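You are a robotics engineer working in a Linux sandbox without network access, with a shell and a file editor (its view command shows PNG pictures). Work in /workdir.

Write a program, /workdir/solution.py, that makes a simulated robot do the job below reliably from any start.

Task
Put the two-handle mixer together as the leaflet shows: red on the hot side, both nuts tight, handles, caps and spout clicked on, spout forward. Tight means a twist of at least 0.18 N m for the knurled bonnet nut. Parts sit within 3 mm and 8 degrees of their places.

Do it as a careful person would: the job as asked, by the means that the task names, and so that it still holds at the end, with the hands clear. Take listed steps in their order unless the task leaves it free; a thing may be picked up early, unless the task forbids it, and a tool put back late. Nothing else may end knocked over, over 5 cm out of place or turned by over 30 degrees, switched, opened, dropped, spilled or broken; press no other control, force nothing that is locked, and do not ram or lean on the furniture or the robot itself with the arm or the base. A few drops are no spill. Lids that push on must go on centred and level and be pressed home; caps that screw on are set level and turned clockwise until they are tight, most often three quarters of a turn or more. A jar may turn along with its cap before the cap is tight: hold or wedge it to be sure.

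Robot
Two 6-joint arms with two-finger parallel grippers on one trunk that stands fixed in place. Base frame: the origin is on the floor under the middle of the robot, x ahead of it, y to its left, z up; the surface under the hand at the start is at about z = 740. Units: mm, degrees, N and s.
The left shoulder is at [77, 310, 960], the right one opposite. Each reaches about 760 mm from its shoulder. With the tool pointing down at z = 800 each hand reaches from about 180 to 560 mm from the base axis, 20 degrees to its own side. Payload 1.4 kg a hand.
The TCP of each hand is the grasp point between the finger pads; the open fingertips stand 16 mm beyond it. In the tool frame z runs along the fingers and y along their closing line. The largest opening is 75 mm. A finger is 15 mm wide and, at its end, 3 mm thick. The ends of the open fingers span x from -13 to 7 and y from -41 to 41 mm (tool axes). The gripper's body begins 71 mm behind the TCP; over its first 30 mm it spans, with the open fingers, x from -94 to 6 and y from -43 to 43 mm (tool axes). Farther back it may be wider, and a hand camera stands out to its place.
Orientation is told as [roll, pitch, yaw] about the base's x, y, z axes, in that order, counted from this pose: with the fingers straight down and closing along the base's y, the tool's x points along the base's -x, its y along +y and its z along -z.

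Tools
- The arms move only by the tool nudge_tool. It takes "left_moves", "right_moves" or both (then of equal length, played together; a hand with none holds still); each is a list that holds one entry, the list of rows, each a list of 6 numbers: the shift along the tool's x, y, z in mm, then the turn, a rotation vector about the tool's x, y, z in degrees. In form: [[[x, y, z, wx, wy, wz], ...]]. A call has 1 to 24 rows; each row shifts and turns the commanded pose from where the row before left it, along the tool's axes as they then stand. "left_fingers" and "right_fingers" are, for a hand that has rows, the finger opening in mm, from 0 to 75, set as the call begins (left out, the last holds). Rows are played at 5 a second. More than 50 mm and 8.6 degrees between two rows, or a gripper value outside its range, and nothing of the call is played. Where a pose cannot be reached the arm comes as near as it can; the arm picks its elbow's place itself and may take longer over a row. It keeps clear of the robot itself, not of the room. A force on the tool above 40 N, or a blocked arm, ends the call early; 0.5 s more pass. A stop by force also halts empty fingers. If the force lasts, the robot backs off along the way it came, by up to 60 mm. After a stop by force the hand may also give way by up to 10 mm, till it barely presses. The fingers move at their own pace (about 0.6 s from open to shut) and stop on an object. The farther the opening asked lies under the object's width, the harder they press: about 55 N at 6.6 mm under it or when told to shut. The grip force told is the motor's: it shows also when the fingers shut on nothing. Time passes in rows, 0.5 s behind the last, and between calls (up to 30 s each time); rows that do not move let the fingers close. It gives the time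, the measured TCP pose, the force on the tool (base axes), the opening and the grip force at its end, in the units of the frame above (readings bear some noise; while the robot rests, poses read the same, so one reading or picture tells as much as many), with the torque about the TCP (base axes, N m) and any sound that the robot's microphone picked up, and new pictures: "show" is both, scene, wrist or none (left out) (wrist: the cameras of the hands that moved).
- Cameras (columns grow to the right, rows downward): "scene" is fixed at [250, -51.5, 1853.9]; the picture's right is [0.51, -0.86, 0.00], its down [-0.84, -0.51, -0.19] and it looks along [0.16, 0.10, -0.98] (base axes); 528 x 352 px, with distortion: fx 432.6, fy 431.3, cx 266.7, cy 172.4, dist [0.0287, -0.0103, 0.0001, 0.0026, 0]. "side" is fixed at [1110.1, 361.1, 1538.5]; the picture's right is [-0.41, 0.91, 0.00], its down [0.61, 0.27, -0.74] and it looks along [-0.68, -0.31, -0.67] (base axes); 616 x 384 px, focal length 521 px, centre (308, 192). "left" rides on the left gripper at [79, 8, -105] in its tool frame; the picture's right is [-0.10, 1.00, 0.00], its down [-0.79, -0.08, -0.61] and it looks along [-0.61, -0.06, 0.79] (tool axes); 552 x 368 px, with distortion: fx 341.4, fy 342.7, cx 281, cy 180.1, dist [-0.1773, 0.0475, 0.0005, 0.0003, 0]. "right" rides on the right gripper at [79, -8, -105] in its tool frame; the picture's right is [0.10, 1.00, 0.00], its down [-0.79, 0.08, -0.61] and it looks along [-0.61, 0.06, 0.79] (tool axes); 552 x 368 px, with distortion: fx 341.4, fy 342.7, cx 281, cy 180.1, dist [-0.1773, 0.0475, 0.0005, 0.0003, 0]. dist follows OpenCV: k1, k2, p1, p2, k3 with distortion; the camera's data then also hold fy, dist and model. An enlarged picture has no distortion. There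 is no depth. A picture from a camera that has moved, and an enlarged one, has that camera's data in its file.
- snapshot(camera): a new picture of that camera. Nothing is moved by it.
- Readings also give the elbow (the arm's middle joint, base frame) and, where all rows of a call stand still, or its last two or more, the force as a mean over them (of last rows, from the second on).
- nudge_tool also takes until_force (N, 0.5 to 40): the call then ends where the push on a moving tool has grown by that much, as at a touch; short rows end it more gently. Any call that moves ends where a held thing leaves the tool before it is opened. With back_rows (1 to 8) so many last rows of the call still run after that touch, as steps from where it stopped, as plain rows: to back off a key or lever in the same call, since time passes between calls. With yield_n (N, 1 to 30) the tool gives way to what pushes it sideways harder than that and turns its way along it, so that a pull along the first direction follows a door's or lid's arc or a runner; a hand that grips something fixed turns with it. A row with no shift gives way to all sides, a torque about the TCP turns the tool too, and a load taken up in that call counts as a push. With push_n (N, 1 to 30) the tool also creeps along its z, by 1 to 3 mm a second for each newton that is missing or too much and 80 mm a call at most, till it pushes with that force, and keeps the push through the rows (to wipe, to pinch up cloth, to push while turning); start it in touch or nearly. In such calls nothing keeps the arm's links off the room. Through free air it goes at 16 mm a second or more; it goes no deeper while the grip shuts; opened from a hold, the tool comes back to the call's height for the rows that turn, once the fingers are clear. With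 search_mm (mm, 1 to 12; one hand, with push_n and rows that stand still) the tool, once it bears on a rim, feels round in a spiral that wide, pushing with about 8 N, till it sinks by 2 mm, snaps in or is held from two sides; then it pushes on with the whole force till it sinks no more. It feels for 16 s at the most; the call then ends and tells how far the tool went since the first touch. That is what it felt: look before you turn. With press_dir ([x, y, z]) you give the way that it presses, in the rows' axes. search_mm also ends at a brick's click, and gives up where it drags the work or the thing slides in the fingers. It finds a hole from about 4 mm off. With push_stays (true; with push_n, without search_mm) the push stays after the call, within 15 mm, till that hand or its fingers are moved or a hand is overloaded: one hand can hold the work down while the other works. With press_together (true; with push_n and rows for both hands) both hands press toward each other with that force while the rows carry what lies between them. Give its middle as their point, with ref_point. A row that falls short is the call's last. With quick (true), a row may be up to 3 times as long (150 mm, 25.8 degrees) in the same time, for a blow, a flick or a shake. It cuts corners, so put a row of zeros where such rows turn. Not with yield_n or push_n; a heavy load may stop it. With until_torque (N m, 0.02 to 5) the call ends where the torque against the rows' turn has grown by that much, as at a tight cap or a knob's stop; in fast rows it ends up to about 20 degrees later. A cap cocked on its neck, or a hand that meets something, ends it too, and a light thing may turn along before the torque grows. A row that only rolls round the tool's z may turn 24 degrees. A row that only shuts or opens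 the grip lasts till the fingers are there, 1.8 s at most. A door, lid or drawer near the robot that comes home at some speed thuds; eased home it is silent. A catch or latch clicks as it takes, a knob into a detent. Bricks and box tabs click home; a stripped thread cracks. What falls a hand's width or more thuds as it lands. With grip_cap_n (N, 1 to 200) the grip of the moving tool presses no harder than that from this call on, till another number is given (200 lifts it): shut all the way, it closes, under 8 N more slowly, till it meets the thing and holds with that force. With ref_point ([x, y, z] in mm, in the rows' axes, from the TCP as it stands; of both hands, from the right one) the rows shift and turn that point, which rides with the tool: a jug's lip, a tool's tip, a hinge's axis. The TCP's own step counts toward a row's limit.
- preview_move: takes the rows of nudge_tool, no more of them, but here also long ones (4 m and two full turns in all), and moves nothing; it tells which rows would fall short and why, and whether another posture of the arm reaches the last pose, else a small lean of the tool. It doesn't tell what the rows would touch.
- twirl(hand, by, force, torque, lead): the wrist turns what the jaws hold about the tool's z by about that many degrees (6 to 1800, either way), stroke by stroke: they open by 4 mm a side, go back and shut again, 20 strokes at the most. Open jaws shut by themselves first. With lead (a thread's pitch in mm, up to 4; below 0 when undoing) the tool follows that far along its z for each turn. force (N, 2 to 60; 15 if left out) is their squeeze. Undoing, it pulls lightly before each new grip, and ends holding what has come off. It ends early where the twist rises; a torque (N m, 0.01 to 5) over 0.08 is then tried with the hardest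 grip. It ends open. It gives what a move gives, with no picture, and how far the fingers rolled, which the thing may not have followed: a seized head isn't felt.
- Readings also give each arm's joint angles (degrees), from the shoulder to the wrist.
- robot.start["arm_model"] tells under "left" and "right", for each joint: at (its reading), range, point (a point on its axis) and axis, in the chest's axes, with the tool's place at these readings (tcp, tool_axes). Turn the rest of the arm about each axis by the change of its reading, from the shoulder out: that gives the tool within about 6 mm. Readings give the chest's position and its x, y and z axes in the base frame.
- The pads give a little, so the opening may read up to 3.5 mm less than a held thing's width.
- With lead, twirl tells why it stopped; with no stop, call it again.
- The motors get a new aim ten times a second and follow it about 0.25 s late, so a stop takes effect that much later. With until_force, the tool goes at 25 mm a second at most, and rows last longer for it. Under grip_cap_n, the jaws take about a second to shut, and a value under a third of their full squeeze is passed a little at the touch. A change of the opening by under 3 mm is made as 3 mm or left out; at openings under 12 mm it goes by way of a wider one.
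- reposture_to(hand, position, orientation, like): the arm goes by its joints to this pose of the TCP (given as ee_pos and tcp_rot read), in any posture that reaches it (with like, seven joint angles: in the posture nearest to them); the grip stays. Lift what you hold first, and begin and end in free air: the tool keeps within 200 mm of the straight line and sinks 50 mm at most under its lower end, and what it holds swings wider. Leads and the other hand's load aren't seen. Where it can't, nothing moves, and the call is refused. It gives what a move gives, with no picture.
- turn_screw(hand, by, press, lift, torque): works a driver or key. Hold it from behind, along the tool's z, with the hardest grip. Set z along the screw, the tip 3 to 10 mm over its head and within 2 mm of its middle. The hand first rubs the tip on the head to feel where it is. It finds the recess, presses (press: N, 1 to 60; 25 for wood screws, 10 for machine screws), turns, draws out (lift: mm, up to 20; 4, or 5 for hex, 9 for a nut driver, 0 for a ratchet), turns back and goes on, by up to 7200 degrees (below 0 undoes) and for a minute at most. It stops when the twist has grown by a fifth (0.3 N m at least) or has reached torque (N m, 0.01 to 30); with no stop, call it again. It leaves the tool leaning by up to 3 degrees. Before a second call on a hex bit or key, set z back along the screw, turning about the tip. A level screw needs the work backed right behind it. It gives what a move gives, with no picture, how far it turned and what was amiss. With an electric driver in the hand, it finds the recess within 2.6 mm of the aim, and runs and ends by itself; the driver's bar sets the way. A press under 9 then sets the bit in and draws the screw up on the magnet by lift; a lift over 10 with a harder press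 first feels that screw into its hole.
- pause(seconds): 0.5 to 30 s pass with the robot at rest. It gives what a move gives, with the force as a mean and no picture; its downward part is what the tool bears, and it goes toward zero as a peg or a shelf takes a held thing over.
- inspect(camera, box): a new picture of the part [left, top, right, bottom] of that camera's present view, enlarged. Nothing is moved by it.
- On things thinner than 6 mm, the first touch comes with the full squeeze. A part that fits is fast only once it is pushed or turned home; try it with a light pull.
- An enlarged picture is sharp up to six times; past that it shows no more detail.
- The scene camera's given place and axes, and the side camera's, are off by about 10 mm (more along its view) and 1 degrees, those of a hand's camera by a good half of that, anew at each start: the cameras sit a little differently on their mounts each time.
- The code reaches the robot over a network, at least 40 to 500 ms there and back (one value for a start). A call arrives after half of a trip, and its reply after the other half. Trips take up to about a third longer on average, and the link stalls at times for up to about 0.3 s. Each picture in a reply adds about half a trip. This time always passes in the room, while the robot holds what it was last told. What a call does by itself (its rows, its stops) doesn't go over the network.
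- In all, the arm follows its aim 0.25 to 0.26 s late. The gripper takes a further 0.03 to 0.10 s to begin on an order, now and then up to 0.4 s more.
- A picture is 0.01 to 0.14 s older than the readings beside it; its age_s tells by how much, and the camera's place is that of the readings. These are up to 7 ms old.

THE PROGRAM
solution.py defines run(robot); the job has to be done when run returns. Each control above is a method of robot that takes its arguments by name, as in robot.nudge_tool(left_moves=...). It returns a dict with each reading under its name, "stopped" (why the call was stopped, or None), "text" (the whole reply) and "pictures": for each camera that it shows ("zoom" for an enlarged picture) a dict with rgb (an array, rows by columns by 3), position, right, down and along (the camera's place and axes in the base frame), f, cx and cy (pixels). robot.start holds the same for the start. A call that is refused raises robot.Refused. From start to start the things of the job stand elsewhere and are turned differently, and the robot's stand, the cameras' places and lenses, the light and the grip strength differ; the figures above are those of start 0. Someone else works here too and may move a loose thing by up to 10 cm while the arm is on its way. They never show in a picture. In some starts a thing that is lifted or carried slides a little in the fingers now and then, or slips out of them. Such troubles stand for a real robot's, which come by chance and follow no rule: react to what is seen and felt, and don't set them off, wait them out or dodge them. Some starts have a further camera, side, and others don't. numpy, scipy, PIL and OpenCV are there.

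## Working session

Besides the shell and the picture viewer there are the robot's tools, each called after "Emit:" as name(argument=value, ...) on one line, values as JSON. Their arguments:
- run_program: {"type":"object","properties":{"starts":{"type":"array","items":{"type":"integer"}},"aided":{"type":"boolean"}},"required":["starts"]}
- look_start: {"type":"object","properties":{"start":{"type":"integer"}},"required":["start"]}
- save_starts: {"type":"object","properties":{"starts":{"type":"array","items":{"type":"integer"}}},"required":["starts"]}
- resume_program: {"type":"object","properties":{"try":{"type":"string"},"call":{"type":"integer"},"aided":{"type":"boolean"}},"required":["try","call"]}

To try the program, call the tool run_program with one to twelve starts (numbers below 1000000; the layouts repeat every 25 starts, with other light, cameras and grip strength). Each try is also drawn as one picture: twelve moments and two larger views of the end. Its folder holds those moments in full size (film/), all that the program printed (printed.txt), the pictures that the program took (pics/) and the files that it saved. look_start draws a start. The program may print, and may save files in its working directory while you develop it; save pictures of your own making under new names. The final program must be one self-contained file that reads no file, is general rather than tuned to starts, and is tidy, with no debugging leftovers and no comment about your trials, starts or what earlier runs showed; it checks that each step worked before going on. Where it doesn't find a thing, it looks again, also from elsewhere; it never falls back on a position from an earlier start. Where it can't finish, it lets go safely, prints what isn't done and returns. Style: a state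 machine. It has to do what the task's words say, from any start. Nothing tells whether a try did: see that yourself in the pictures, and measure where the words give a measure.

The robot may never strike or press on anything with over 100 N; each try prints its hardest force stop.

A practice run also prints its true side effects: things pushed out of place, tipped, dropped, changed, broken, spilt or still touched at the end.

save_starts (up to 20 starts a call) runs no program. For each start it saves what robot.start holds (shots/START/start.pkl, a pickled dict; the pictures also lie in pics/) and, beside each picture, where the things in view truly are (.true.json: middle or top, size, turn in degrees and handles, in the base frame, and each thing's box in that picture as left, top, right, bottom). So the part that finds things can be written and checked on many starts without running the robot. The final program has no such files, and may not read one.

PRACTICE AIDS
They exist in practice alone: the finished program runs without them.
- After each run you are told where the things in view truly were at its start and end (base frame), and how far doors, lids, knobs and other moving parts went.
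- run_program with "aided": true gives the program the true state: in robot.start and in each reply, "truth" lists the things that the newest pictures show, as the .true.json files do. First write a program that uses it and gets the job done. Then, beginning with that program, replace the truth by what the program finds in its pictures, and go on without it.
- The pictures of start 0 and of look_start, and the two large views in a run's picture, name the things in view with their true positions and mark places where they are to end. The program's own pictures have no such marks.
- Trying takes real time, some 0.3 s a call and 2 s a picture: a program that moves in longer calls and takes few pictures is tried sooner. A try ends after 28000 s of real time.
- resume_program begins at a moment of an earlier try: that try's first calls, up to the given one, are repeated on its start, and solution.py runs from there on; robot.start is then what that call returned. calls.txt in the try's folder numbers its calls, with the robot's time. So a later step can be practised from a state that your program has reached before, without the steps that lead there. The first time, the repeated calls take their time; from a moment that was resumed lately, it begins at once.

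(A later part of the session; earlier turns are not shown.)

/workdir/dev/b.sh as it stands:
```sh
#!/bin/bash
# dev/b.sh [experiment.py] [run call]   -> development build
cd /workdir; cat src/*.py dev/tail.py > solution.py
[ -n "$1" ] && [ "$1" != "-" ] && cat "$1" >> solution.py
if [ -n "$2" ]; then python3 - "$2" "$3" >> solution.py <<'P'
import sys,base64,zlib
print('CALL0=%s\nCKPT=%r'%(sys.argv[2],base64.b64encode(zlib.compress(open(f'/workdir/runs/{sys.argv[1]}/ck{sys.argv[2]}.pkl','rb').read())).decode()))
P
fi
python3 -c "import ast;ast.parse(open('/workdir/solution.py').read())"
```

```bash
cd /workdir; cat src/i_parts.py
```

```text
# ---------------------------------------------------------------- taking parts and setting them down


@dataclass
class Kind:
    tips: tuple         # how high up the part the fingertips hold it, the usual height first,
    waist: float        # and how high when it has fallen over
    width: float        # its width there
    squeeze: float
    lean: float         # the lean of the hand that suits it
    lift: float         # the rise that frees it from its holder
    entry: float        # its foot's height over the table where it meets its partner,
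    rest: float         # where the hand can lower it to,
    home: float         # and where it is in place
    partner: str = ""   # the part that it goes onto, if not the body
    fastening: str = ""


KINDS = {
    "seat": Kind((5.5, 7.5), 7, 16.2, 8, 5, 15, 86, 81, 52),
    "cartridge": Kind((35,), 38, 11.4, 200, 25, 35, 86, 62, 62),
    "nut": Kind((6, 10), 10, 32.4, 55, 0, 15, 124, 83, 78, "cartridge", "screw"),
    "bell": Kind((30, 38), 28, 45, 30, 15, 15, 124, 52, 52, "cartridge"),
    "handle": Kind((12, 22), 20, 43.4, 200, 10, 15, 124, 109, 108, "cartridge", "press"),
    "cap": Kind((10, 12), 11, 22, 200, 5, 15, 139, 133, 132.5, "handle", "press"),
    "spout": Kind((52,), 60, 16.4, 200, 25, 50, 76.5, 53, 52, "", "press"),
    "rod": Kind((87,), 91, 13.6, 30, 25, 50, 73, 52, 52),
}
LONG = ("cartridge", "spout", "rod")          # these go in with the hand at a slant, too
LOW_LEANS = np.linspace(-37, 45, 11)          # the leans at which the fingertips can reach the table
DETOUR = -65                                  # what a grasp is worth if the part must be set down and taken anew
SLIDING = np.array([0.2, 4, 4, 8, 1.5, 3])    # how a part can slide between the pads


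@dataclass
class Grasp:
    arm: Arm
    yaw: float
    lean: float
    tip: float
    gap: float
    direct: bool    # whether the part can be put in as it is then held


class Handler:
    """Takes a part, however it lies, and sets it down again."""

    def __init__(self, surveyor, name):
        self.surveyor, self.bench, self.name, self.kind = surveyor, surveyor.bench, name, KINDS[kind_of(name)]
        self.grasp, self.arm, self.axes, self.slack = None, None, np.eye(3), 0.0
        self.tried, self.deeper = [], 0.0    # each time that the fingers shut over the part, they next go deeper

    @property
    def part(self):
        return self.bench.things.get(self.name)

    @property
    def held(self):
        return self.kind.width - 4.5 < self.arm.gap < self.kind.width + 2.5 + self.slack

    @property
    def carrying(self):
        return bool(self.part) and self.arm is not None and self.part.parent is self.arm

    def sliding(self, sigmas):
        return about(self.grasp.tip * UP, sigmas, self.axes)

    def hold(self, T, yaw, lean, tip):
        """The hand's pose for the part at T. A leaning hand goes a little farther, for its pads narrow toward their ends."""
        if tilt(T) < UPRIGHT:
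            farther = 0.1 * max(lean - 20, 0), 0, 3 * math.sin(math.radians(lean)) - 1 - self.deeper
            return shift(*rot((0, 0, yaw)) @ farther) @ grasp_pose(T, tip, yaw, lean)
        if tilt(T) < 180 - UPRIGHT:
            yaw += wrap(2 * (bearing(T[:3, 2]) - yaw)) / 2
        hand = grasp_pose(T, tip, yaw, lean) @ shift(z=np.clip(self.kind.width / 5, 2.5, 8))
        sunk = apply(T, self.part.shape.skin)[:, 2].min() + 1 - apply(hand, FINGER[0])[:, 2].min()
        return shift(z=max(sunk, 0)) @ hand

    def cornered(self, T):
        """The tray in whose corner a seat stands so deep that no finger gets in beside it, or None."""
        trays = [self.bench.things[colour] for colour in SOCKETS.keys() & self.bench.things.keys() if kind_of(self.name) == "seat"]
        return next((tray for tray in trays if np.abs(np.abs((inverse(tray.T) @ T)[:2, 3]) - (98, 108)).max() < 10), None)

    def ways_round(self, arm, T):
        """The yaws, leans, heights and spare openings at which fingers can close on the part at T."""
        yaws, tray = 15 * round(arm.facing(T[:3, 3]) / 15) + np.arange(-90, 91, 15), self.cornered(T)
        if tilt(T) > UPRIGHT:
            return yaws if tilt(T) > 180 - UPRIGHT else bearing(T[:3, 2]) + np.array([0, 180]), LOW_LEANS, [self.kind.waist], (24, 15)
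        if tray:    # across the corner, both fingertips ride on the rim
            outward = tray.T[:2, :2] @ np.sign((inverse(tray.T) @ T)[:2, 3])
            return [bearing(outward), bearing(-outward)], range(0, 51, 5), [5.7], [12]
        return [bearing(T[:3, 1])] if self.name == "spout" else yaws, range(0, 51, 5), self.kind.tips, (22, 14, 8)

    def steadiest(self, grip):
        """The lean at which the part, held by grip, is best set down, and how far it is then from resting."""
        goal = RESTS[kind_of(self.name)][0]
        return min((round(abs(tilt(pose(aim(0, lean), (0, 0, 0)) @ inverse(grip)) - goal)), abs(lean), lean)
                   for lean in np.arange(LOW_LEANS[0], LOW_LEANS[-1] + 1, 2))[::2]

    def placing(self, arm, grip):
        """What a grip is worth for what the part is taken for."""
        raise NotImplementedError

    def choose_grasp(self):
        """The grasp that suits both the taking and what follows: putting the part in, or first setting it down."""
        bench, kind, T = self.bench, self.kind, self.part.T
        standing, options, best = tilt(T) < UPRIGHT, [], (-np.inf, None)
        ignore = (self.part, standing and self.cornered(T))
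        for arm in bench.arms.values():
            yaws, leans, tips, spares = self.ways_round(arm, T)
            for lean, tip in itertools.product(leans, tips):
                after = None
                for yaw in yaws:
                    hold = self.hold(T, yaw, lean, tip)
                    room = min(arm.room(each) for each in (hold, shift(z=kind.lift) @ hold, hold @ shift(z=-45)))
                    if room < 8:
                        continue
                    if after is None or not standing:
                        grip = inverse(T) @ hold
                        after = self.placing(arm, grip), DETOUR - self.steadiest(grip)[0]
                    alike = sum(old.arm is arm and old.tip == tip and abs(wrap(old.yaw - yaw)) < 20 for old in self.tried)
                    worth = max(after) + 0.2 * min(room, 25) - 0.05 * abs(wrap(yaw - arm.facing(T[:3, 3]))) - 4 * alike**2
                    off = abs(lean - kind.lean)
                    worth -= 0.25 * off + 0.02 * max(off - 15, 0) ** 2 + 8 * (tip != tips[0]) if standing else 0.15 * abs(lean)
                    options += [(worth + 0.25 * spare, Grasp(arm, yaw, lean, tip, min(kind.width + spare, 75), after[0] > after[1]))
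                                for spare in spares]
        for worth, grasp in sorted(options, key=lambda option: -option[0]):
            if worth > best[0]:
                hold, gap = self.hold(T, grasp.yaw, grasp.lean, grasp.tip), grasp.gap
                stages = [(30, gap), (12, gap), (0, gap), (0, (gap + kind.width) / 2), (0, kind.width)]
                clear = min(bench.clearance(grasp.arm, [hold @ shift(z=-back)], opening, ignore, False)[0] for back, opening in stages)
                if self.name == "spout" and not standing:
                    clear = min(clear, 3 + hand_shape(round(kind.width + 3), grasp.arm.side).distance(apply(inverse(hold), self.part.skin)).min())
                worth += 2 * min(clear - 7, 0) + 8 * min(clear - 2.5, 0) + 30 * min(clear, 0)
                if worth > best[0]:
                    best = worth, grasp
                    dbg('   option', round(worth), grasp.arm.name, round(grasp.yaw), grasp.lean, grasp.tip, grasp.gap, grasp.direct, round(clear, 1))
        if not best[1]:
            raise Trouble(f"the {self.name} is out of reach")
        return best[1]

    def grip(self, grasp):
        part, kind, arm = self.part, self.kind, grasp.arm
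        self.grasp, self.arm, self.slack = grasp, arm, 5.0 * (tilt(part.T) > UPRIGHT)
        self.tried.append(grasp)
        self.bench.close_in(arm, part, lambda: self.hold(part.T, grasp.yaw, grasp.lean, grasp.tip), grasp.gap)
        arm.stay(7, fingers=0, grip_cap_n=kind.squeeze)
        dbg('shut', arm.gap, arm.value('gripper_force'))
        if not self.held or arm.gap > kind.width + 0.9 + self.slack:
            self.deeper = min(self.deeper + 1.5 * (arm.gap < 3), 4.5)
            raise Trouble(f"the fingers did not close cleanly on the {self.name}")
        # Shutting has centred the part and squared it to the pads.
        T = inverse(arm.T) @ part.T
        spin = bearing(-T[1, :3])
        self.axes = rot((0, 0, 90 * round(spin / 90) if self.name == "spout" else 0))
        R = T[:3, :3] @ rot((0, 0, spin))
        R = rot(np.degrees(np.cross(R[:, 0], (0, -1, 0)))) @ R @ self.axes.T
        middle = apply(T, grasp.tip * UP) * (1, 0, 1)
        part.put(arm, pose(R, middle - grasp.tip * R[:, 2]), self.sliding([0.2, 1.2, 1.2, 3, 0.7, 2]))

    def lift(self, height):
        """Draws the part straight up."""
        arm, start, point = self.arm, self.arm.T, self.part.local[:3, 3]
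        for rise in np.linspace(0, height, 4)[1:]:
            stopped = arm.move(shift(z=rise) @ start, step=4)["stopped"]
            dbg('lift', rise, arm.miss(shift(z=rise) @ start, point), arm.value('contact_force'))
            if stopped or not self.held:
                self.part.hand_over(None, np.zeros(6))
                raise Trouble(f"the {self.name} does not come along")
            if tilt(self.part.T) < UPRIGHT:
                arm.trim(shift(z=rise) @ start, point, 0.5)

    def slanting(self, T):
        """The hand's pose that takes a lying part from as near its top as the table allows."""
        return self.hold(T, bearing(T[:3, 2]) + 180, LOW_LEANS[-1], self.kind.waist)

    def free_spot(self):
        """The hand's pose that stands the part, as upright as can be, where there is room to take it anew."""
        bench, arm, part = self.bench, self.arm, self.part
        lean, options, best = self.steadiest(inverse(part.local))[1], [], (-np.inf, None)
        T = pose(aim(0, lean), (0, 0, 0)) @ part.local
        lies = tilt(T) > 60
        takers = [each for each in bench.arms.values() if lies and self.placing(each, inverse(T) @ self.slanting(T)) > DETOUR + 20]
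        for x, y, aside in itertools.product(range(230, 481, 25), range(-400, 401, 25), range(-90, 91, 30)):
            T = pose(aim(arm.facing((x, y)) + aside, lean), (x, y, TABLE + 15))
            if arm.room(T) > 15:
                away = length(T[:2, 3] - arm.linkage.foot[:2])
                options.append((-0.02 * length(T[:3, 3] - arm.T[:3, 3]) - 0.04 * abs(away - 330) + 0.1 * abs(aside), T))
        for worth, T in sorted(options, key=lambda option: -option[0]):
            skin = apply(T @ part.local, part.shape.skin)
            ground = self.surveyor.footing(skin.mean(0)[:2], 0)[0]
            T = shift(z=ground - skin[:, 2].min()) @ T
            poses = [T, T @ shift(z=-25)] + [self.slanting(T @ part.local)] * lies
            worth -= 60 * (lies and all(each.room(poses[-1] @ shift(z=-40)) < 15 for each in takers or bench.arms.values()))
            if worth > best[0] and ground < TABLE + 10 and arm.room(T) > 10:
                clear = min(bench.clearance(arm, poses, 75, floor=False).min(), bench.clearance(arm, [T], floor=False, load=part)[0])
                if clear > 5 and worth + 2 * (clear - 30) > best[0]:
                    best = worth + 2 * (clear - 30), T
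        if best[1] is None:
            raise Trouble(f"there is no room to set the {self.name} down")
        dbg('spot', best[1][:3, 3].round(), 'lean', lean, 'worth', best[0], 'tilt', tilt(best[1] @ part.local))
        return best[1]

    def set_down(self):
        bench, arm, part = self.bench, self.arm, self.part
        bench.park(bench.other(arm))
        T = self.free_spot()
        bench.travel(arm, shift(z=30) @ T, rest=2)
        for height in (8, -1):
            arm.move(shift(z=height) @ T, step=4, rest=1)
            arm.settle(shift(z=height) @ T, TIP, 3, 1.5, 3)
        arm.stay(5, fingers=self.kind.width + 20)
        part.hand_over(None, np.zeros(6))
        back = arm.T @ shift(z=-25)
        arm.move(back, back, shift(z=40) @ back, step=6)


# ---------------------------------------------------------------- putting parts in

PROBES = [(0, 0), (0, 0), (0, 1.3), (0, -1.3), (1.2, 0), (-1.2, 0), (0, 2.6), (0, -2.6)]


class Fitter(Handler):
    """One part on its way into the mixer."""

    def __init__(self, surveyor, name):
        super().__init__(surveyor, name)
        side, things = name.split()[0], self.bench.things
        self.site = WELLS.get(side, GUIDE if name == "rod" else (0, 0))
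        self.body, self.partner = things["body"], things[f"{side} {self.kind.partner}"] if self.kind.partner else None
        self.watchers, self.turn, self.fast = [], 0.0, not self.kind.fastening
        self.empty_well = surveyor.brightness(self.site) if kind_of(name) == "seat" else 0

    def target(self, height, turn=0.0):
        """The part's pose on the axis that it goes onto."""
        if self.partner:
            return self.partner.T @ flat(0, 0, height - KINDS[self.kind.partner].home, turn)
        return self.body.T @ flat(*self.site, height, turn)

    def hand_at(self, height, aside=(0, 0)):
        return self.target(height, self.turn) @ shift(*aside) @ inverse(self.part.local)

    @property
    def height(self):
        return (inverse(self.target(0)) @ self.part.T)[2, 3]

    def sits(self, top, across, degrees):
        """Whether the part stands on its axis, no higher than top."""
        T = inverse(self.body.T @ shift(*self.site)) @ self.part.T
        return self.kind.home - 4 < T[2, 3] < top and length(T[:2, 3]) < across and tilt(T) < degrees

    @property
    def askew(self):
        return self.name == "spout" and abs(bearing((inverse(self.body.T) @ self.part.T)[:3, 0])) > 6

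    @property
    def snapped(self):
        """Whether the part was heard to snap on, and not to pop off since."""
        return self.bench.link.heard.rfind("snap") > self.bench.link.heard.rfind("pop")

    @property
    def in_place(self):
        return self.fast and not self.askew and self.sits(self.kind.home + 2.5, 2.5, 6)

    def sunk(self):
        """Whether the part is a seat that has gone into its well, which the black rubber darkens."""
        return self.empty_well > 0 and self.surveyor.brightness(self.site) < 0.45 * self.empty_well

    def best_turn(self, arm, grip):
        """What it is worth, and how the part is best turned, to put it in when held by grip."""
        kind, best = self.kind, (-np.inf, 0.0)
        around = [thing for thing in self.bench.things.values() if thing is self.part or thing is self.body
                  or thing.parent is self.body and length(thing.local[:2, 3] - self.site) < 10]
        options = []
        for turn in (0, -44, 44, -51, 51, -58, 58) if self.name == "spout" else range(-180, 180, 10):
            holds = [self.target(height, turn) @ grip for height in (kind.entry + 15, kind.rest)]
            twisted = abs(wrap(bearing(holds[0][:3, 1]) - 90 - arm.facing(holds[0][:3, 3])))
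            room = min(arm.room(T) for T in holds) if twisted < 100 and holds[0][2, 2] < -0.5 else 0
            if room > 8:
                options.append((0.2 * min(room, 30) - 0.05 * twisted - 20 * (self.name == "spout" and turn != 0), turn, holds))
        for worth, turn, holds in sorted(options, key=lambda option: -option[0]):
            if worth > best[0]:
                clear = self.bench.clearance(arm, holds, kind.width + 8, around).min()
                best = max(best, (worth + 2 * min(clear - 8, 0) + 20 * min(clear, 0), turn))
        return best

    def placing(self, arm, grip):
        suits = kind_of(self.name) in LONG or tilt(self.part.T) < UPRIGHT and 180 - tilt(grip) < (28 if kind_of(self.name) == "seat" else 55)
        return self.best_turn(arm, grip)[0] if suits else -np.inf

    def fetch(self):
        on_site = self.sits(self.kind.entry, 10, UPRIGHT)
        self.grip(self.choose_grasp())
        self.lift(self.kind.entry + 10 - self.height if on_site else self.kind.lift)

    def take_up(self):
        """Takes hold of a part that has already gone in, to finish it."""
        self.grip(self.choose_grasp())
        self.watchers, self.bench.link.heard = [self.arm], ""
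        self.turn = 0.0 if self.name == "spout" else bearing((inverse(self.target(0)) @ self.part.T)[:3, 0])
        self.arm.move(self.hand_at(self.height), step=4, turn=4, rest=2)

    def look(self):
        """Learns from close pictures how the part lies in the fingers and where it has to go."""
        bench, kind = self.bench, self.kind
        site = apply(self.target(0), np.r_[circle(18, kind.entry - 25), circle(18, kind.entry)])
        pictures = [arm.camera.close_up(np.r_[self.part.skin, site]) for arm in self.watchers]
        placed = sum(bench.see(pictures, thing) for thing in (self.body, self.partner) if thing)
        seen = any(bench.see(pictures, self.part, self.sliding(SLIDING * more), 0.22) for more in (1, 2.5))
        if not (seen and placed and self.held):
            raise Trouble(f"the {self.name} is not to be seen over its place")

    def offer(self):
        """Carries the part to just above its place, where the free hand's camera watches from the side."""
        bench, arm, above = self.bench, self.arm, self.kind.entry + 15
        self.turn = self.best_turn(arm, inverse(self.part.local))[1]
        bench.travel(arm, self.hand_at(above), rest=1)
        way_in = apply(self.target(self.kind.entry), np.outer((0, 5, 10, 20, 40), UP))
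        side_view = bench.watch(bench.other(arm), way_in, (self.part, self.body, self.partner), range(-120, -34, 5), (40, 30, 20))
        if not bench.see([arm.camera.picture()] + ([side_view] if side_view else []), self.body, self.body.slid(8)):
            raise Trouble("the body is not where it was")
        self.watchers = [arm] + ([bench.other(arm)] if side_view else [])
        self.look()

    def lower(self, aside):
        """Lets the part down till it rests on something."""
        arm, kind, height = self.arm, self.kind, self.height
        while height > self.height - 9 and height > kind.rest - 14 and not self.snapped:
            height -= 6 if kind.rest + 6 < self.height < kind.entry - 6 else 3
            stopped = arm.move(self.hand_at(height, aside), step=3)["stopped"]
            dbg('lower %.1f' % height, (inverse(self.target(0, self.turn)) @ self.part.T)[:3, 3].round(1), arm.value('contact_force'))
            if stopped or not self.held:
                raise Trouble(f"the {self.name} was stopped or lost on its way in")
            there, foot = self.hand_at(self.height, aside), self.part.local[:3, 3]
            if self.height > height + 5 and length(arm.miss(there, foot)) > 3:
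                return
            if self.height < height + 6:
                arm.trim(there, foot, 0.4)

    def insert(self):
        arm, kind, above = self.arm, self.kind, self.kind.entry + 4
        self.bench.link.heard = ""
        for aside in PROBES:
            arm.move(self.hand_at(above, aside), step=4, rest=1)
            self.bench.link.wait()
            self.look()
            arm.move(self.hand_at(above, aside), step=4, rest=1)
            arm.settle(self.hand_at(above, aside), self.part.local[:3, 3], 0.45)
            lag = arm.lag.copy()
            self.lower(aside)
            if self.height < kind.rest + min(3, 0.6 * (kind.entry - kind.rest)) or self.snapped:
                return
            above, arm.lag = self.height + 6, lag
        raise Trouble(f"the {self.name} does not go in")

    def press(self):
        """Pushes straight down, harder and harder, till the part snaps on."""
        arm, point = self.arm, self.part.T[:3, 3]
        T, arm.lag = arm.T, np.zeros(6)
        for force in range(8, 54, 3):
            if self.snapped or arm.value("contact_force")[2] > 37:
                break
            stopped = arm.move(T, push=np.array([0, 0, -force, 0, 0, 0]), point=point, step=4, rest=1)["stopped"]
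            dbg('press', force, arm.miss(T, TIP), arm.value('contact_force'))
            if stopped or self.carrying and not self.held:
                break
        arm.move(arm.T, step=6)    # the fingers may have slid: going back to T would pull the part off
        return self.snapped

    def press_harder(self):
        """Presses again; on a cap, which gives the pads little hold, with the shut fingertips from above."""
        if kind_of(self.name) == "cap":
            arm, T = self.arm, grasp_pose(self.target(self.kind.rest), 16, bearing(self.arm.T[:3, 1]) - 90, 0)
            self.let_go(self.kind.width + 8)
            arm.move(shift(z=8) @ T, step=5, rest=1)
            arm.settle(shift(z=8) @ T, TIP, 1.0)
            arm.stay(4, fingers=0)
            arm.move(T, step=3, rest=1)
        return self.press()

    def screw(self):
        """Runs the nut down in half turns of the upright hand, and pulls it tight."""
        arm, kind = self.arm, self.kind
        facing, turned = arm.facing(self.target(0)[:3, 3]), 0.0

        def hand(yaw, low=0.0):
            return grasp_pose(self.target(max(kind.rest - turned * 1.5 / 360, kind.home) - low), kind.tips[0], yaw, 0)

        def arc(first, last, low=0.0):
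            return [arm.command_for(hand(yaw, low)) for yaw in np.linspace(first, last, int(abs(last - first) / 8.2) + 2)[1:]]

        def yaw_now():
            return facing + wrap(bearing(arm.T[:3, 1]) - 90 - facing)

        self.let_go(52)
        arm.move(hand(yaw_now()), step=6)
        arm.drive(arc(yaw_now(), facing - 50) + arc(facing - 50, facing - 80))
        free = [arm.value("wrist_torque")[2]]    # what the wrist reads when it turns that way against nothing
        dbg('free', free)
        for _ in range(12):
            arm.drive(arc(yaw_now(), facing + 88))
            arm.settle(hand(facing + 88), TIP, 1.0, 1.5, 4)
            arm.stay(5, fingers=0, grip_cap_n=kind.squeeze)
            if not self.held:
                raise Trouble(f"the fingers missed the {self.name}")
            first, tight = yaw_now(), False
            arm.move(hand(first, 3))
            stopped = arm.drive(arc(facing + 88, facing - 80, 3), until_torque=0.2)["stopped"]
            dbg('stroke', round(first - yaw_now()), arm.value("wrist_torque")[2], arm.miss(hand(yaw_now()), TIP), arm.gap)
            if stopped:
                yaw = yaw_now()
                for extra in np.arange(4, 25, 2.0):
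                    arm.move(hand(yaw - extra, 2), rest=1)
                    dbg('extra', extra, round(yaw - yaw_now(), 1), arm.value("wrist_torque")[2])
                    tight = arm.value("wrist_torque")[2] - np.median(free) > 0.28
                    if tight or yaw_now() < facing - 100:
                        break
            else:
                free.append(arm.value("wrist_torque")[2])
            turned += first - yaw_now()
            arm.move(hand(yaw_now()))
            arm.stay(3, fingers=52)
            if tight:
                dbg('tight', turned)
                return True
            arm.move(hand(yaw_now()), step=6)
        return False

    def fasten(self):
        if not self.fast:
            self.fast = self.screw() if self.kind.fastening == "screw" else self.press() or self.press_harder()
        if not self.fast:
            raise Trouble(f"the {self.name} does not get fast")

    def mount(self):
        self.part.put(self.body, inverse(self.body.T) @ self.target(self.kind.home, self.turn), [0.3, 0.3, 0.3, 0.5, 0.5, 0.5])

    def let_go(self, gap):
        if self.carrying:
            self.arm.move(self.arm.T, step=4)
            self.arm.stay(4, fingers=gap)
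            self.mount()

    def inspect(self):
        """Lets go, backs off, and looks whether the part is in its place."""
        bench, arm, part = self.bench, self.arm, self.part
        self.let_go(self.kind.width + 14)
        back = arm.T @ shift(z=-10)
        picture = arm.camera.picture(arm.move(back, back, shift(z=40) @ back, step=8, rest=3, show="wrist"))
        bench.see([picture], self.body, self.body.slid(8))
        if kind_of(self.name) == "seat":
            return self.sunk()
        if self.kind.fastening == "press":
            self.fast = self.snapped
        part.loosen([0.2, 0.2, 3, 1, 1, 4])
        pictures = [watcher.camera.close_up(part.skin, 45) for watcher in self.watchers]
        bench.see(pictures, self.body)
        seen = bench.see(pictures, part, np.array([2, 2, 8, 5, 5, 10]))
        dbg('INSPECT', self.name, seen, untwist(inverse(self.body.T @ flat(*self.site, self.kind.home)) @ part.T))
        return seen and self.in_place
```

```bash
cd /workdir; dev/b.sh; rm -rf tmp/src_069; cp -r src tmp/src_069; wc -l solution.py; ls runs | tail -3; d=$(ls -d runs/068_* | head -1); ls $d; head -30 $d/calls.txt | cut -c1-250; cat dev/chk.py; timeout 500 python3 tmp/m2.py 24 2>&1 | tail -3
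```

```text
2352 solution.py
068_start413
068_start414
068_start416
calls.txt
ck0.pkl
ck1.pkl
ck1016.pkl
ck1031.pkl
ck1036.pkl
ck1052.pkl
ck1057.pkl
ck1062.pkl
ck107.pkl
ck1081.pkl
ck1093.pkl
ck1099.pkl
ck1122.pkl
ck1127.pkl
ck1132.pkl
ck1151.pkl
ck1163.pkl
ck1168.pkl
ck1185.pkl
ck1190.pkl
ck126.pkl
ck146.pkl
ck164.pkl
ck167.pkl
ck187.pkl
ck19.pkl
ck198.pkl
ck2.pkl
ck203.pkl
ck216.pkl
ck222.pkl
ck241.pkl
ck252.pkl
ck258.pkl
ck278.pkl
ck284.pkl
ck301.pkl
ck31.pkl
ck312.pkl
ck317.pkl
ck335.pkl
ck340.pkl
ck359.pkl
ck371.pkl
ck377.pkl
ck402.pkl
ck407.pkl
ck426.pkl
ck437.pkl
ck442.pkl
ck468.pkl
ck49.pkl
ck530.pkl
ck533.pkl
ck553.pkl
ck565.pkl
ck570.pkl
ck594.pkl
ck653.pkl
ck656.pkl
ck676.pkl
ck692.pkl
ck698.pkl
ck729.pkl
ck734.pkl
ck753.pkl
ck763.pkl
ck768.pkl
ck795.pkl
ck800.pkl
ck819.pkl
ck834.pkl
ck839.pkl
ck856.pkl
ck861.pkl
ck866.pkl
ck885.pkl
ck896.pkl
ck902.pkl
ck924.pkl
ck929.pkl
ck934.pkl
ck953.pkl
ck965.pkl
ck971.pkl
ck988.pkl
ck992.pkl
ck997.pkl
film
film.png
log.pkl
log.txt
p0018.jpg
p0048.jpg
p0125.jpg
p0163.jpg
p0184.jpg
p0238.jpg
p0300.jpg
p0358.jpg
p0425.jpg
p0552.jpg
p0675.jpg
p0752.jpg
p0818.jpg
p0884.jpg
p0952.jpg
p1015.jpg
p1080.jpg
p1150.jpg
printed.txt
seen.pkl
solution.py
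v0019_s_body.jpg
v0020_l_body.jpg
v0021_l_body.jpg
v0022_l_body.jpg
v0023_l_body.jpg
v0024_l_body.jpg
v0025_l_body.jpg
v0027_r_body.jpg
v0028_r_body.jpg
v0029_r_body.jpg
v0030_r_body.jpg
v0031_r_body.jpg
v0049_s_body.jpg
v0051_l_body.jpg
v0054_l_body.jpg
v0126_s_body.jpg
v0128_r_body.jpg
v0130_r_body.jpg
v0164_s_body.jpg
v0165_l_body.jpg
v0167_r_body.jpg
v0185_s_body.jpg
v0186_l_body.jpg
v0188_s_hot_seat.jpg
v0189_l_hot_seat.jpg
v0192_l_hot_seat.jpg
v0201_l_body.jpg
v0201_r_body.jpg
v0203_l_body.jpg
v0203_l_hot_seat.jpg
v0203_r_body.jpg
v0203_r_hot_seat.jpg
v0208_l_body.jpg
v0208_l_hot_seat.jpg
v0208_r_body.jpg
v0208_r_hot_seat.jpg
v0219_l_body.jpg
v0221_l_body.jpg
v0239_s_body.jpg
v0240_r_body.jpg
v0242_s_cold_seat.jpg
v0243_r_cold_seat.jpg
v0246_r_cold_seat.jpg
v0256_l_body.jpg
v0256_r_body.jpg
v0258_l_body.jpg
v0258_l_cold_seat.jpg
v0258_r_body.jpg
v0258_r_cold_seat.jpg
v0262_l_body.jpg
v0262_l_cold_seat.jpg
v0262_r_body.jpg
v0262_r_cold_seat.jpg
v0281_r_body.jpg
v0283_r_body.jpg
v0301_s_body.jpg
v0302_s_hot_cartridge.jpg
v0303_l_hot_cartridge.jpg
v0305_l_hot_cartridge.jpg
v0315_l_body.jpg
v0315_r_body.jpg
v0317_l_body.jpg
v0317_l_hot_cartridge.jpg
v0317_r_body.jpg
v0317_r_hot_cartridge.jpg
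v0321_l_body.jpg
v0321_l_hot_cartridge.jpg
v0321_r_body.jpg
v0321_r_hot_cartridge.jpg
v0338_l_body.jpg
v0340_l_body.jpg
v0340_l_hot_cartridge.jpg
v0340_r_body.jpg
v0340_r_hot_cartridge.jpg
v0359_s_body.jpg
v0360_s_cold_cartridge.jpg
v0362_r_cold_cartridge.jpg
v0364_r_cold_cartridge.jpg
v0375_l_body.jpg
v0375_r_body.jpg
v0377_l_body.jpg
v0377_l_cold_cartridge.jpg
v0377_r_body.jpg
v0377_r_cold_cartridge.jpg
v0381_l_body.jpg
v0381_l_cold_cartridge.jpg
v0381_r_body.jpg
v0381_r_cold_cartridge.jpg
v0405_r_body.jpg
v0407_l_body.jpg
v0407_l_cold_cartridge.jpg
v0407_r_body.jpg
v0407_r_cold_cartridge.jpg
v0426_s_body.jpg
v0427_s_hot_nut.jpg
v0428_l_hot_nut.jpg
v0430_l_hot_nut.jpg
v0440_l_body.jpg
v0440_r_body.jpg
v0442_l_body.jpg
v0442_l_hot_cartridge.jpg
v0442_l_hot_nut.jpg
v0442_r_body.jpg
v0442_r_hot_cartridge.jpg
v0442_r_hot_nut.jpg
v0446_l_body.jpg
v0446_l_hot_cartridge.jpg
v0446_l_hot_nut.jpg
v0446_r_body.jpg
v0446_r_hot_cartridge.jpg
v0446_r_hot_nut.jpg
v0531_l_body.jpg
v0533_l_body.jpg
v0533_l_hot_nut.jpg
v0533_r_body.jpg
v0533_r_hot_nut.jpg
v0553_s_body.jpg
v0554_s_cold_nut.jpg
v0555_r_cold_nut.jpg
v0558_r_cold_nut.jpg
v0568_l_body.jpg
v0568_r_body.jpg
v0570_l_body.jpg
v0570_l_cold_cartridge.jpg
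v0570_l_cold_nut.jpg
v0570_r_body.jpg
v0570_r_cold_cartridge.jpg
v0570_r_cold_nut.jpg
v0575_l_body.jpg
v0575_l_cold_cartridge.jpg
v0575_l_cold_nut.jpg
v0575_r_body.jpg
v0575_r_cold_cartridge.jpg
v0575_r_cold_nut.jpg
v0654_r_body.jpg
v0656_l_body.jpg
v0656_l_cold_nut.jpg
v0656_r_body.jpg
v0656_r_cold_nut.jpg
v0676_s_body.jpg
v0677_s_hot_bell.jpg
v0678_l_hot_bell.jpg
v0681_l_hot_bell.jpg
v0696_l_body.jpg
v0696_r_body.jpg
v0698_l_body.jpg
v0698_l_hot_bell.jpg
v0698_l_hot_cartridge.jpg
v0698_r_body.jpg
v0698_r_hot_bell.jpg
v0698_r_hot_cartridge.jpg
v0702_l_body.jpg
v0702_l_hot_bell.jpg
v0702_l_hot_cartridge.jpg
v0702_r_body.jpg
v0702_r_hot_bell.jpg
v0702_r_hot_cartridge.jpg
v0732_l_body.jpg
v0734_l_body.jpg
v0734_l_hot_bell.jpg
v0734_r_body.jpg
v0734_r_hot_bell.jpg
v0753_s_body.jpg
v0754_s_cold_bell.jpg
v0755_r_cold_bell.jpg
v0757_r_cold_bell.jpg
v0766_l_body.jpg
v0766_r_body.jpg
v0768_l_body.jpg
v0768_l_cold_bell.jpg
v0768_l_cold_cartridge.jpg
v0768_r_body.jpg
v0768_r_cold_bell.jpg
v0768_r_cold_cartridge.jpg
v0772_l_body.jpg
v0772_l_cold_bell.jpg
v0772_l_cold_cartridge.jpg
v0772_r_body.jpg
v0772_r_cold_bell.jpg
v0772_r_cold_cartridge.jpg
v0798_r_body.jpg
v0800_l_body.jpg
v0800_l_cold_bell.jpg
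v0800_r_body.jpg
v0800_r_cold_bell.jpg
v0819_s_body.jpg
v0820_s_hot_handle.jpg
v0821_l_hot_handle.jpg
v0825_l_hot_handle.jpg
v0837_l_body.jpg
v0837_r_body.jpg
v0839_l_body.jpg
v0839_l_hot_cartridge.jpg
v0839_l_hot_handle.jpg
v0839_r_body.jpg
v0839_r_hot_cartridge.jpg
v0839_r_hot_handle.jpg
v0843_l_body.jpg
v0843_l_hot_cartridge.jpg
v0843_l_hot_handle.jpg
v0843_r_body.jpg
v0843_r_hot_cartridge.jpg
v0843_r_hot_handle.jpg
v0864_l_body.jpg
v0866_l_body.jpg
v0866_l_hot_handle.jpg
v0866_r_body.jpg
v0866_r_hot_handle.jpg
v0885_s_body.jpg
v0886_s_cold_handle.jpg
v0887_r_cold_handle.jpg
v0890_r_cold_handle.jpg
v0900_l_body.jpg
v0900_r_body.jpg
v0902_l_body.jpg
v0902_l_cold_cartridge.jpg
v0902_l_cold_handle.jpg
v0902_r_body.jpg
v0902_r_cold_cartridge.jpg
v0902_r_cold_handle.jpg
v0906_l_body.jpg
v0906_l_cold_cartridge.jpg
v0906_l_cold_handle.jpg
v0906_r_body.jpg
v0906_r_cold_cartridge.jpg
v0906_r_cold_handle.jpg
v0932_r_body.jpg
v0934_l_body.jpg
v0934_l_cold_handle.jpg
v0934_r_body.jpg
v0934_r_cold_handle.jpg
v0953_s_body.jpg
v0954_s_hot_cap.jpg
v0955_l_hot_cap.jpg
v0958_l_hot_cap.jpg
v0969_l_body.jpg
v0969_r_body.jpg
v0971_l_body.jpg
v0971_l_hot_cap.jpg
v0971_l_hot_handle.jpg
v0971_r_body.jpg
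v0971_r_hot_cap.jpg
v0971_r_hot_handle.jpg
v0975_l_body.jpg
v0975_l_hot_cap.jpg
v0975_l_hot_handle.jpg
v0975_r_body.jpg
v0975_r_hot_cap.jpg
v0975_r_hot_handle.jpg
v0995_l_body.jpg
v0997_l_body.jpg
v0997_l_hot_cap.jpg
v0997_r_body.jpg
v0997_r_hot_cap.jpg
v1016_s_body.jpg
v1017_s_cold_cap.jpg
v1018_r_cold_cap.jpg
v1021_r_cold_cap.jpg
v1034_l_body.jpg
v1034_r_body.jpg
v1036_l_body.jpg
v1036_l_cold_cap.jpg
v1036_l_cold_handle.jpg
v1036_r_body.jpg
v1036_r_cold_cap.jpg
v1036_r_cold_handle.jpg
v1040_l_body.jpg
v1040_l_cold_cap.jpg
v1040_l_cold_handle.jpg
v1040_r_body.jpg
v1040_r_cold_cap.jpg
v1040_r_cold_handle.jpg
v1060_r_body.jpg
v1062_l_body.jpg
v1062_l_cold_cap.jpg
v1062_r_body.jpg
v1062_r_cold_cap.jpg
v1081_s_body.jpg
v1082_s_spout.jpg
v1083_r_spout.jpg
v1086_r_spout.jpg
v1097_l_body.jpg
v1097_r_body.jpg
v1099_l_body.jpg
v1099_l_spout.jpg
v1099_r_body.jpg
v1099_r_spout.jpg
v1103_l_body.jpg
v1103_l_spout.jpg
v1103_r_body.jpg
v1103_r_spout.jpg
v1130_r_body.jpg
v1132_l_body.jpg
v1132_l_spout.jpg
v1132_r_body.jpg
v1132_r_spout.jpg
v1151_s_body.jpg
v1152_s_rod.jpg
v1153_l_rod.jpg
v1156_l_rod.jpg
v1166_l_body.jpg
v1166_r_body.jpg
v1168_l_body.jpg
v1168_l_rod.jpg
v1168_r_body.jpg
v1168_r_rod.jpg
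v1172_l_body.jpg
v1172_l_rod.jpg
v1172_r_body.jpg
v1172_r_rod.jpg
v1188_l_body.jpg
v1190_l_body.jpg
v1190_l_rod.jpg
v1190_r_body.jpg
v1190_r_rod.jpg
1 0.1 s snapshot
2 0.6 s snapshot
3 1.1 s inspect
4 1.2 s inspect
5 1.3 s inspect
6 1.4 s inspect
7 1.4 s inspect
8 1.5 s inspect
9 1.6 s inspect
10 1.7 s inspect
11 1.8 s inspect
12 1.8 s inspect
13 1.9 s inspect
14 2.0 s inspect
15 2.1 s inspect
16 2.1 s inspect
17 2.2 s inspect
18 2.3 s inspect
19 2.6 s inspect
20 11.8 s nudge_tool
21 14.6 s nudge_tool
22 18.1 s nudge_tool
23 21.6 s nudge_tool
24 25.6 s nudge_tool
25 28.5 s nudge_tool
26 32.8 s nudge_tool
27 37.2 s nudge_tool
28 40.3 s nudge_tool
29 44.0 s nudge_tool
30 46.2 s nudge_tool
import sys,glob,re,pickle,numpy as np
for d in sorted(glob.glob('/workdir/runs/%s_*'%sys.argv[1])):
    txt=open(d+'/log.txt').read().split('\n');cur='';snaps=[];tq=[];wells=[];free=[];other=[]
    for i,l in enumerate(txt):
        m=re.search(r"== \w+ \['([^']*)'",l)
        if m: cur=m.group(1)
        h=re.search(r'heard: ([^|]*)',l)
        if h: (snaps if 'snap' in h.group(1) else other).append(cur.replace('hot ','h').replace('cold ','c')[:4]+('' if 'snap' in h.group(1) else ':'+h.group(1).strip()))
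        if ' well ' in l: wells.append(round(float(l.split()[-1])))
        if ' free ' in l: free=[float(re.findall(r'-?\d+\.\d+',l)[-1])]
        if ' stroke ' in l: last=float(l.split()[3]);free.append(last)
        if ' extra ' in l: ex=float(l.split()[-1])
        if ' tight ' in l: tq.append('%.2f(free %.2f, %d deg)'%(ex,np.median(free[:-1]),float(l.split()[-1])))
    print(d.split('_')[-1],'snaps',snaps,'wells',wells,'torque',tq,other,re.findall(r'mem=(\d+)',' '.join(txt))[-1:])
  grip rod left 0 25 87 35.6 True tilt 0
The mixer is put together.
107.39166307449341 2087
```

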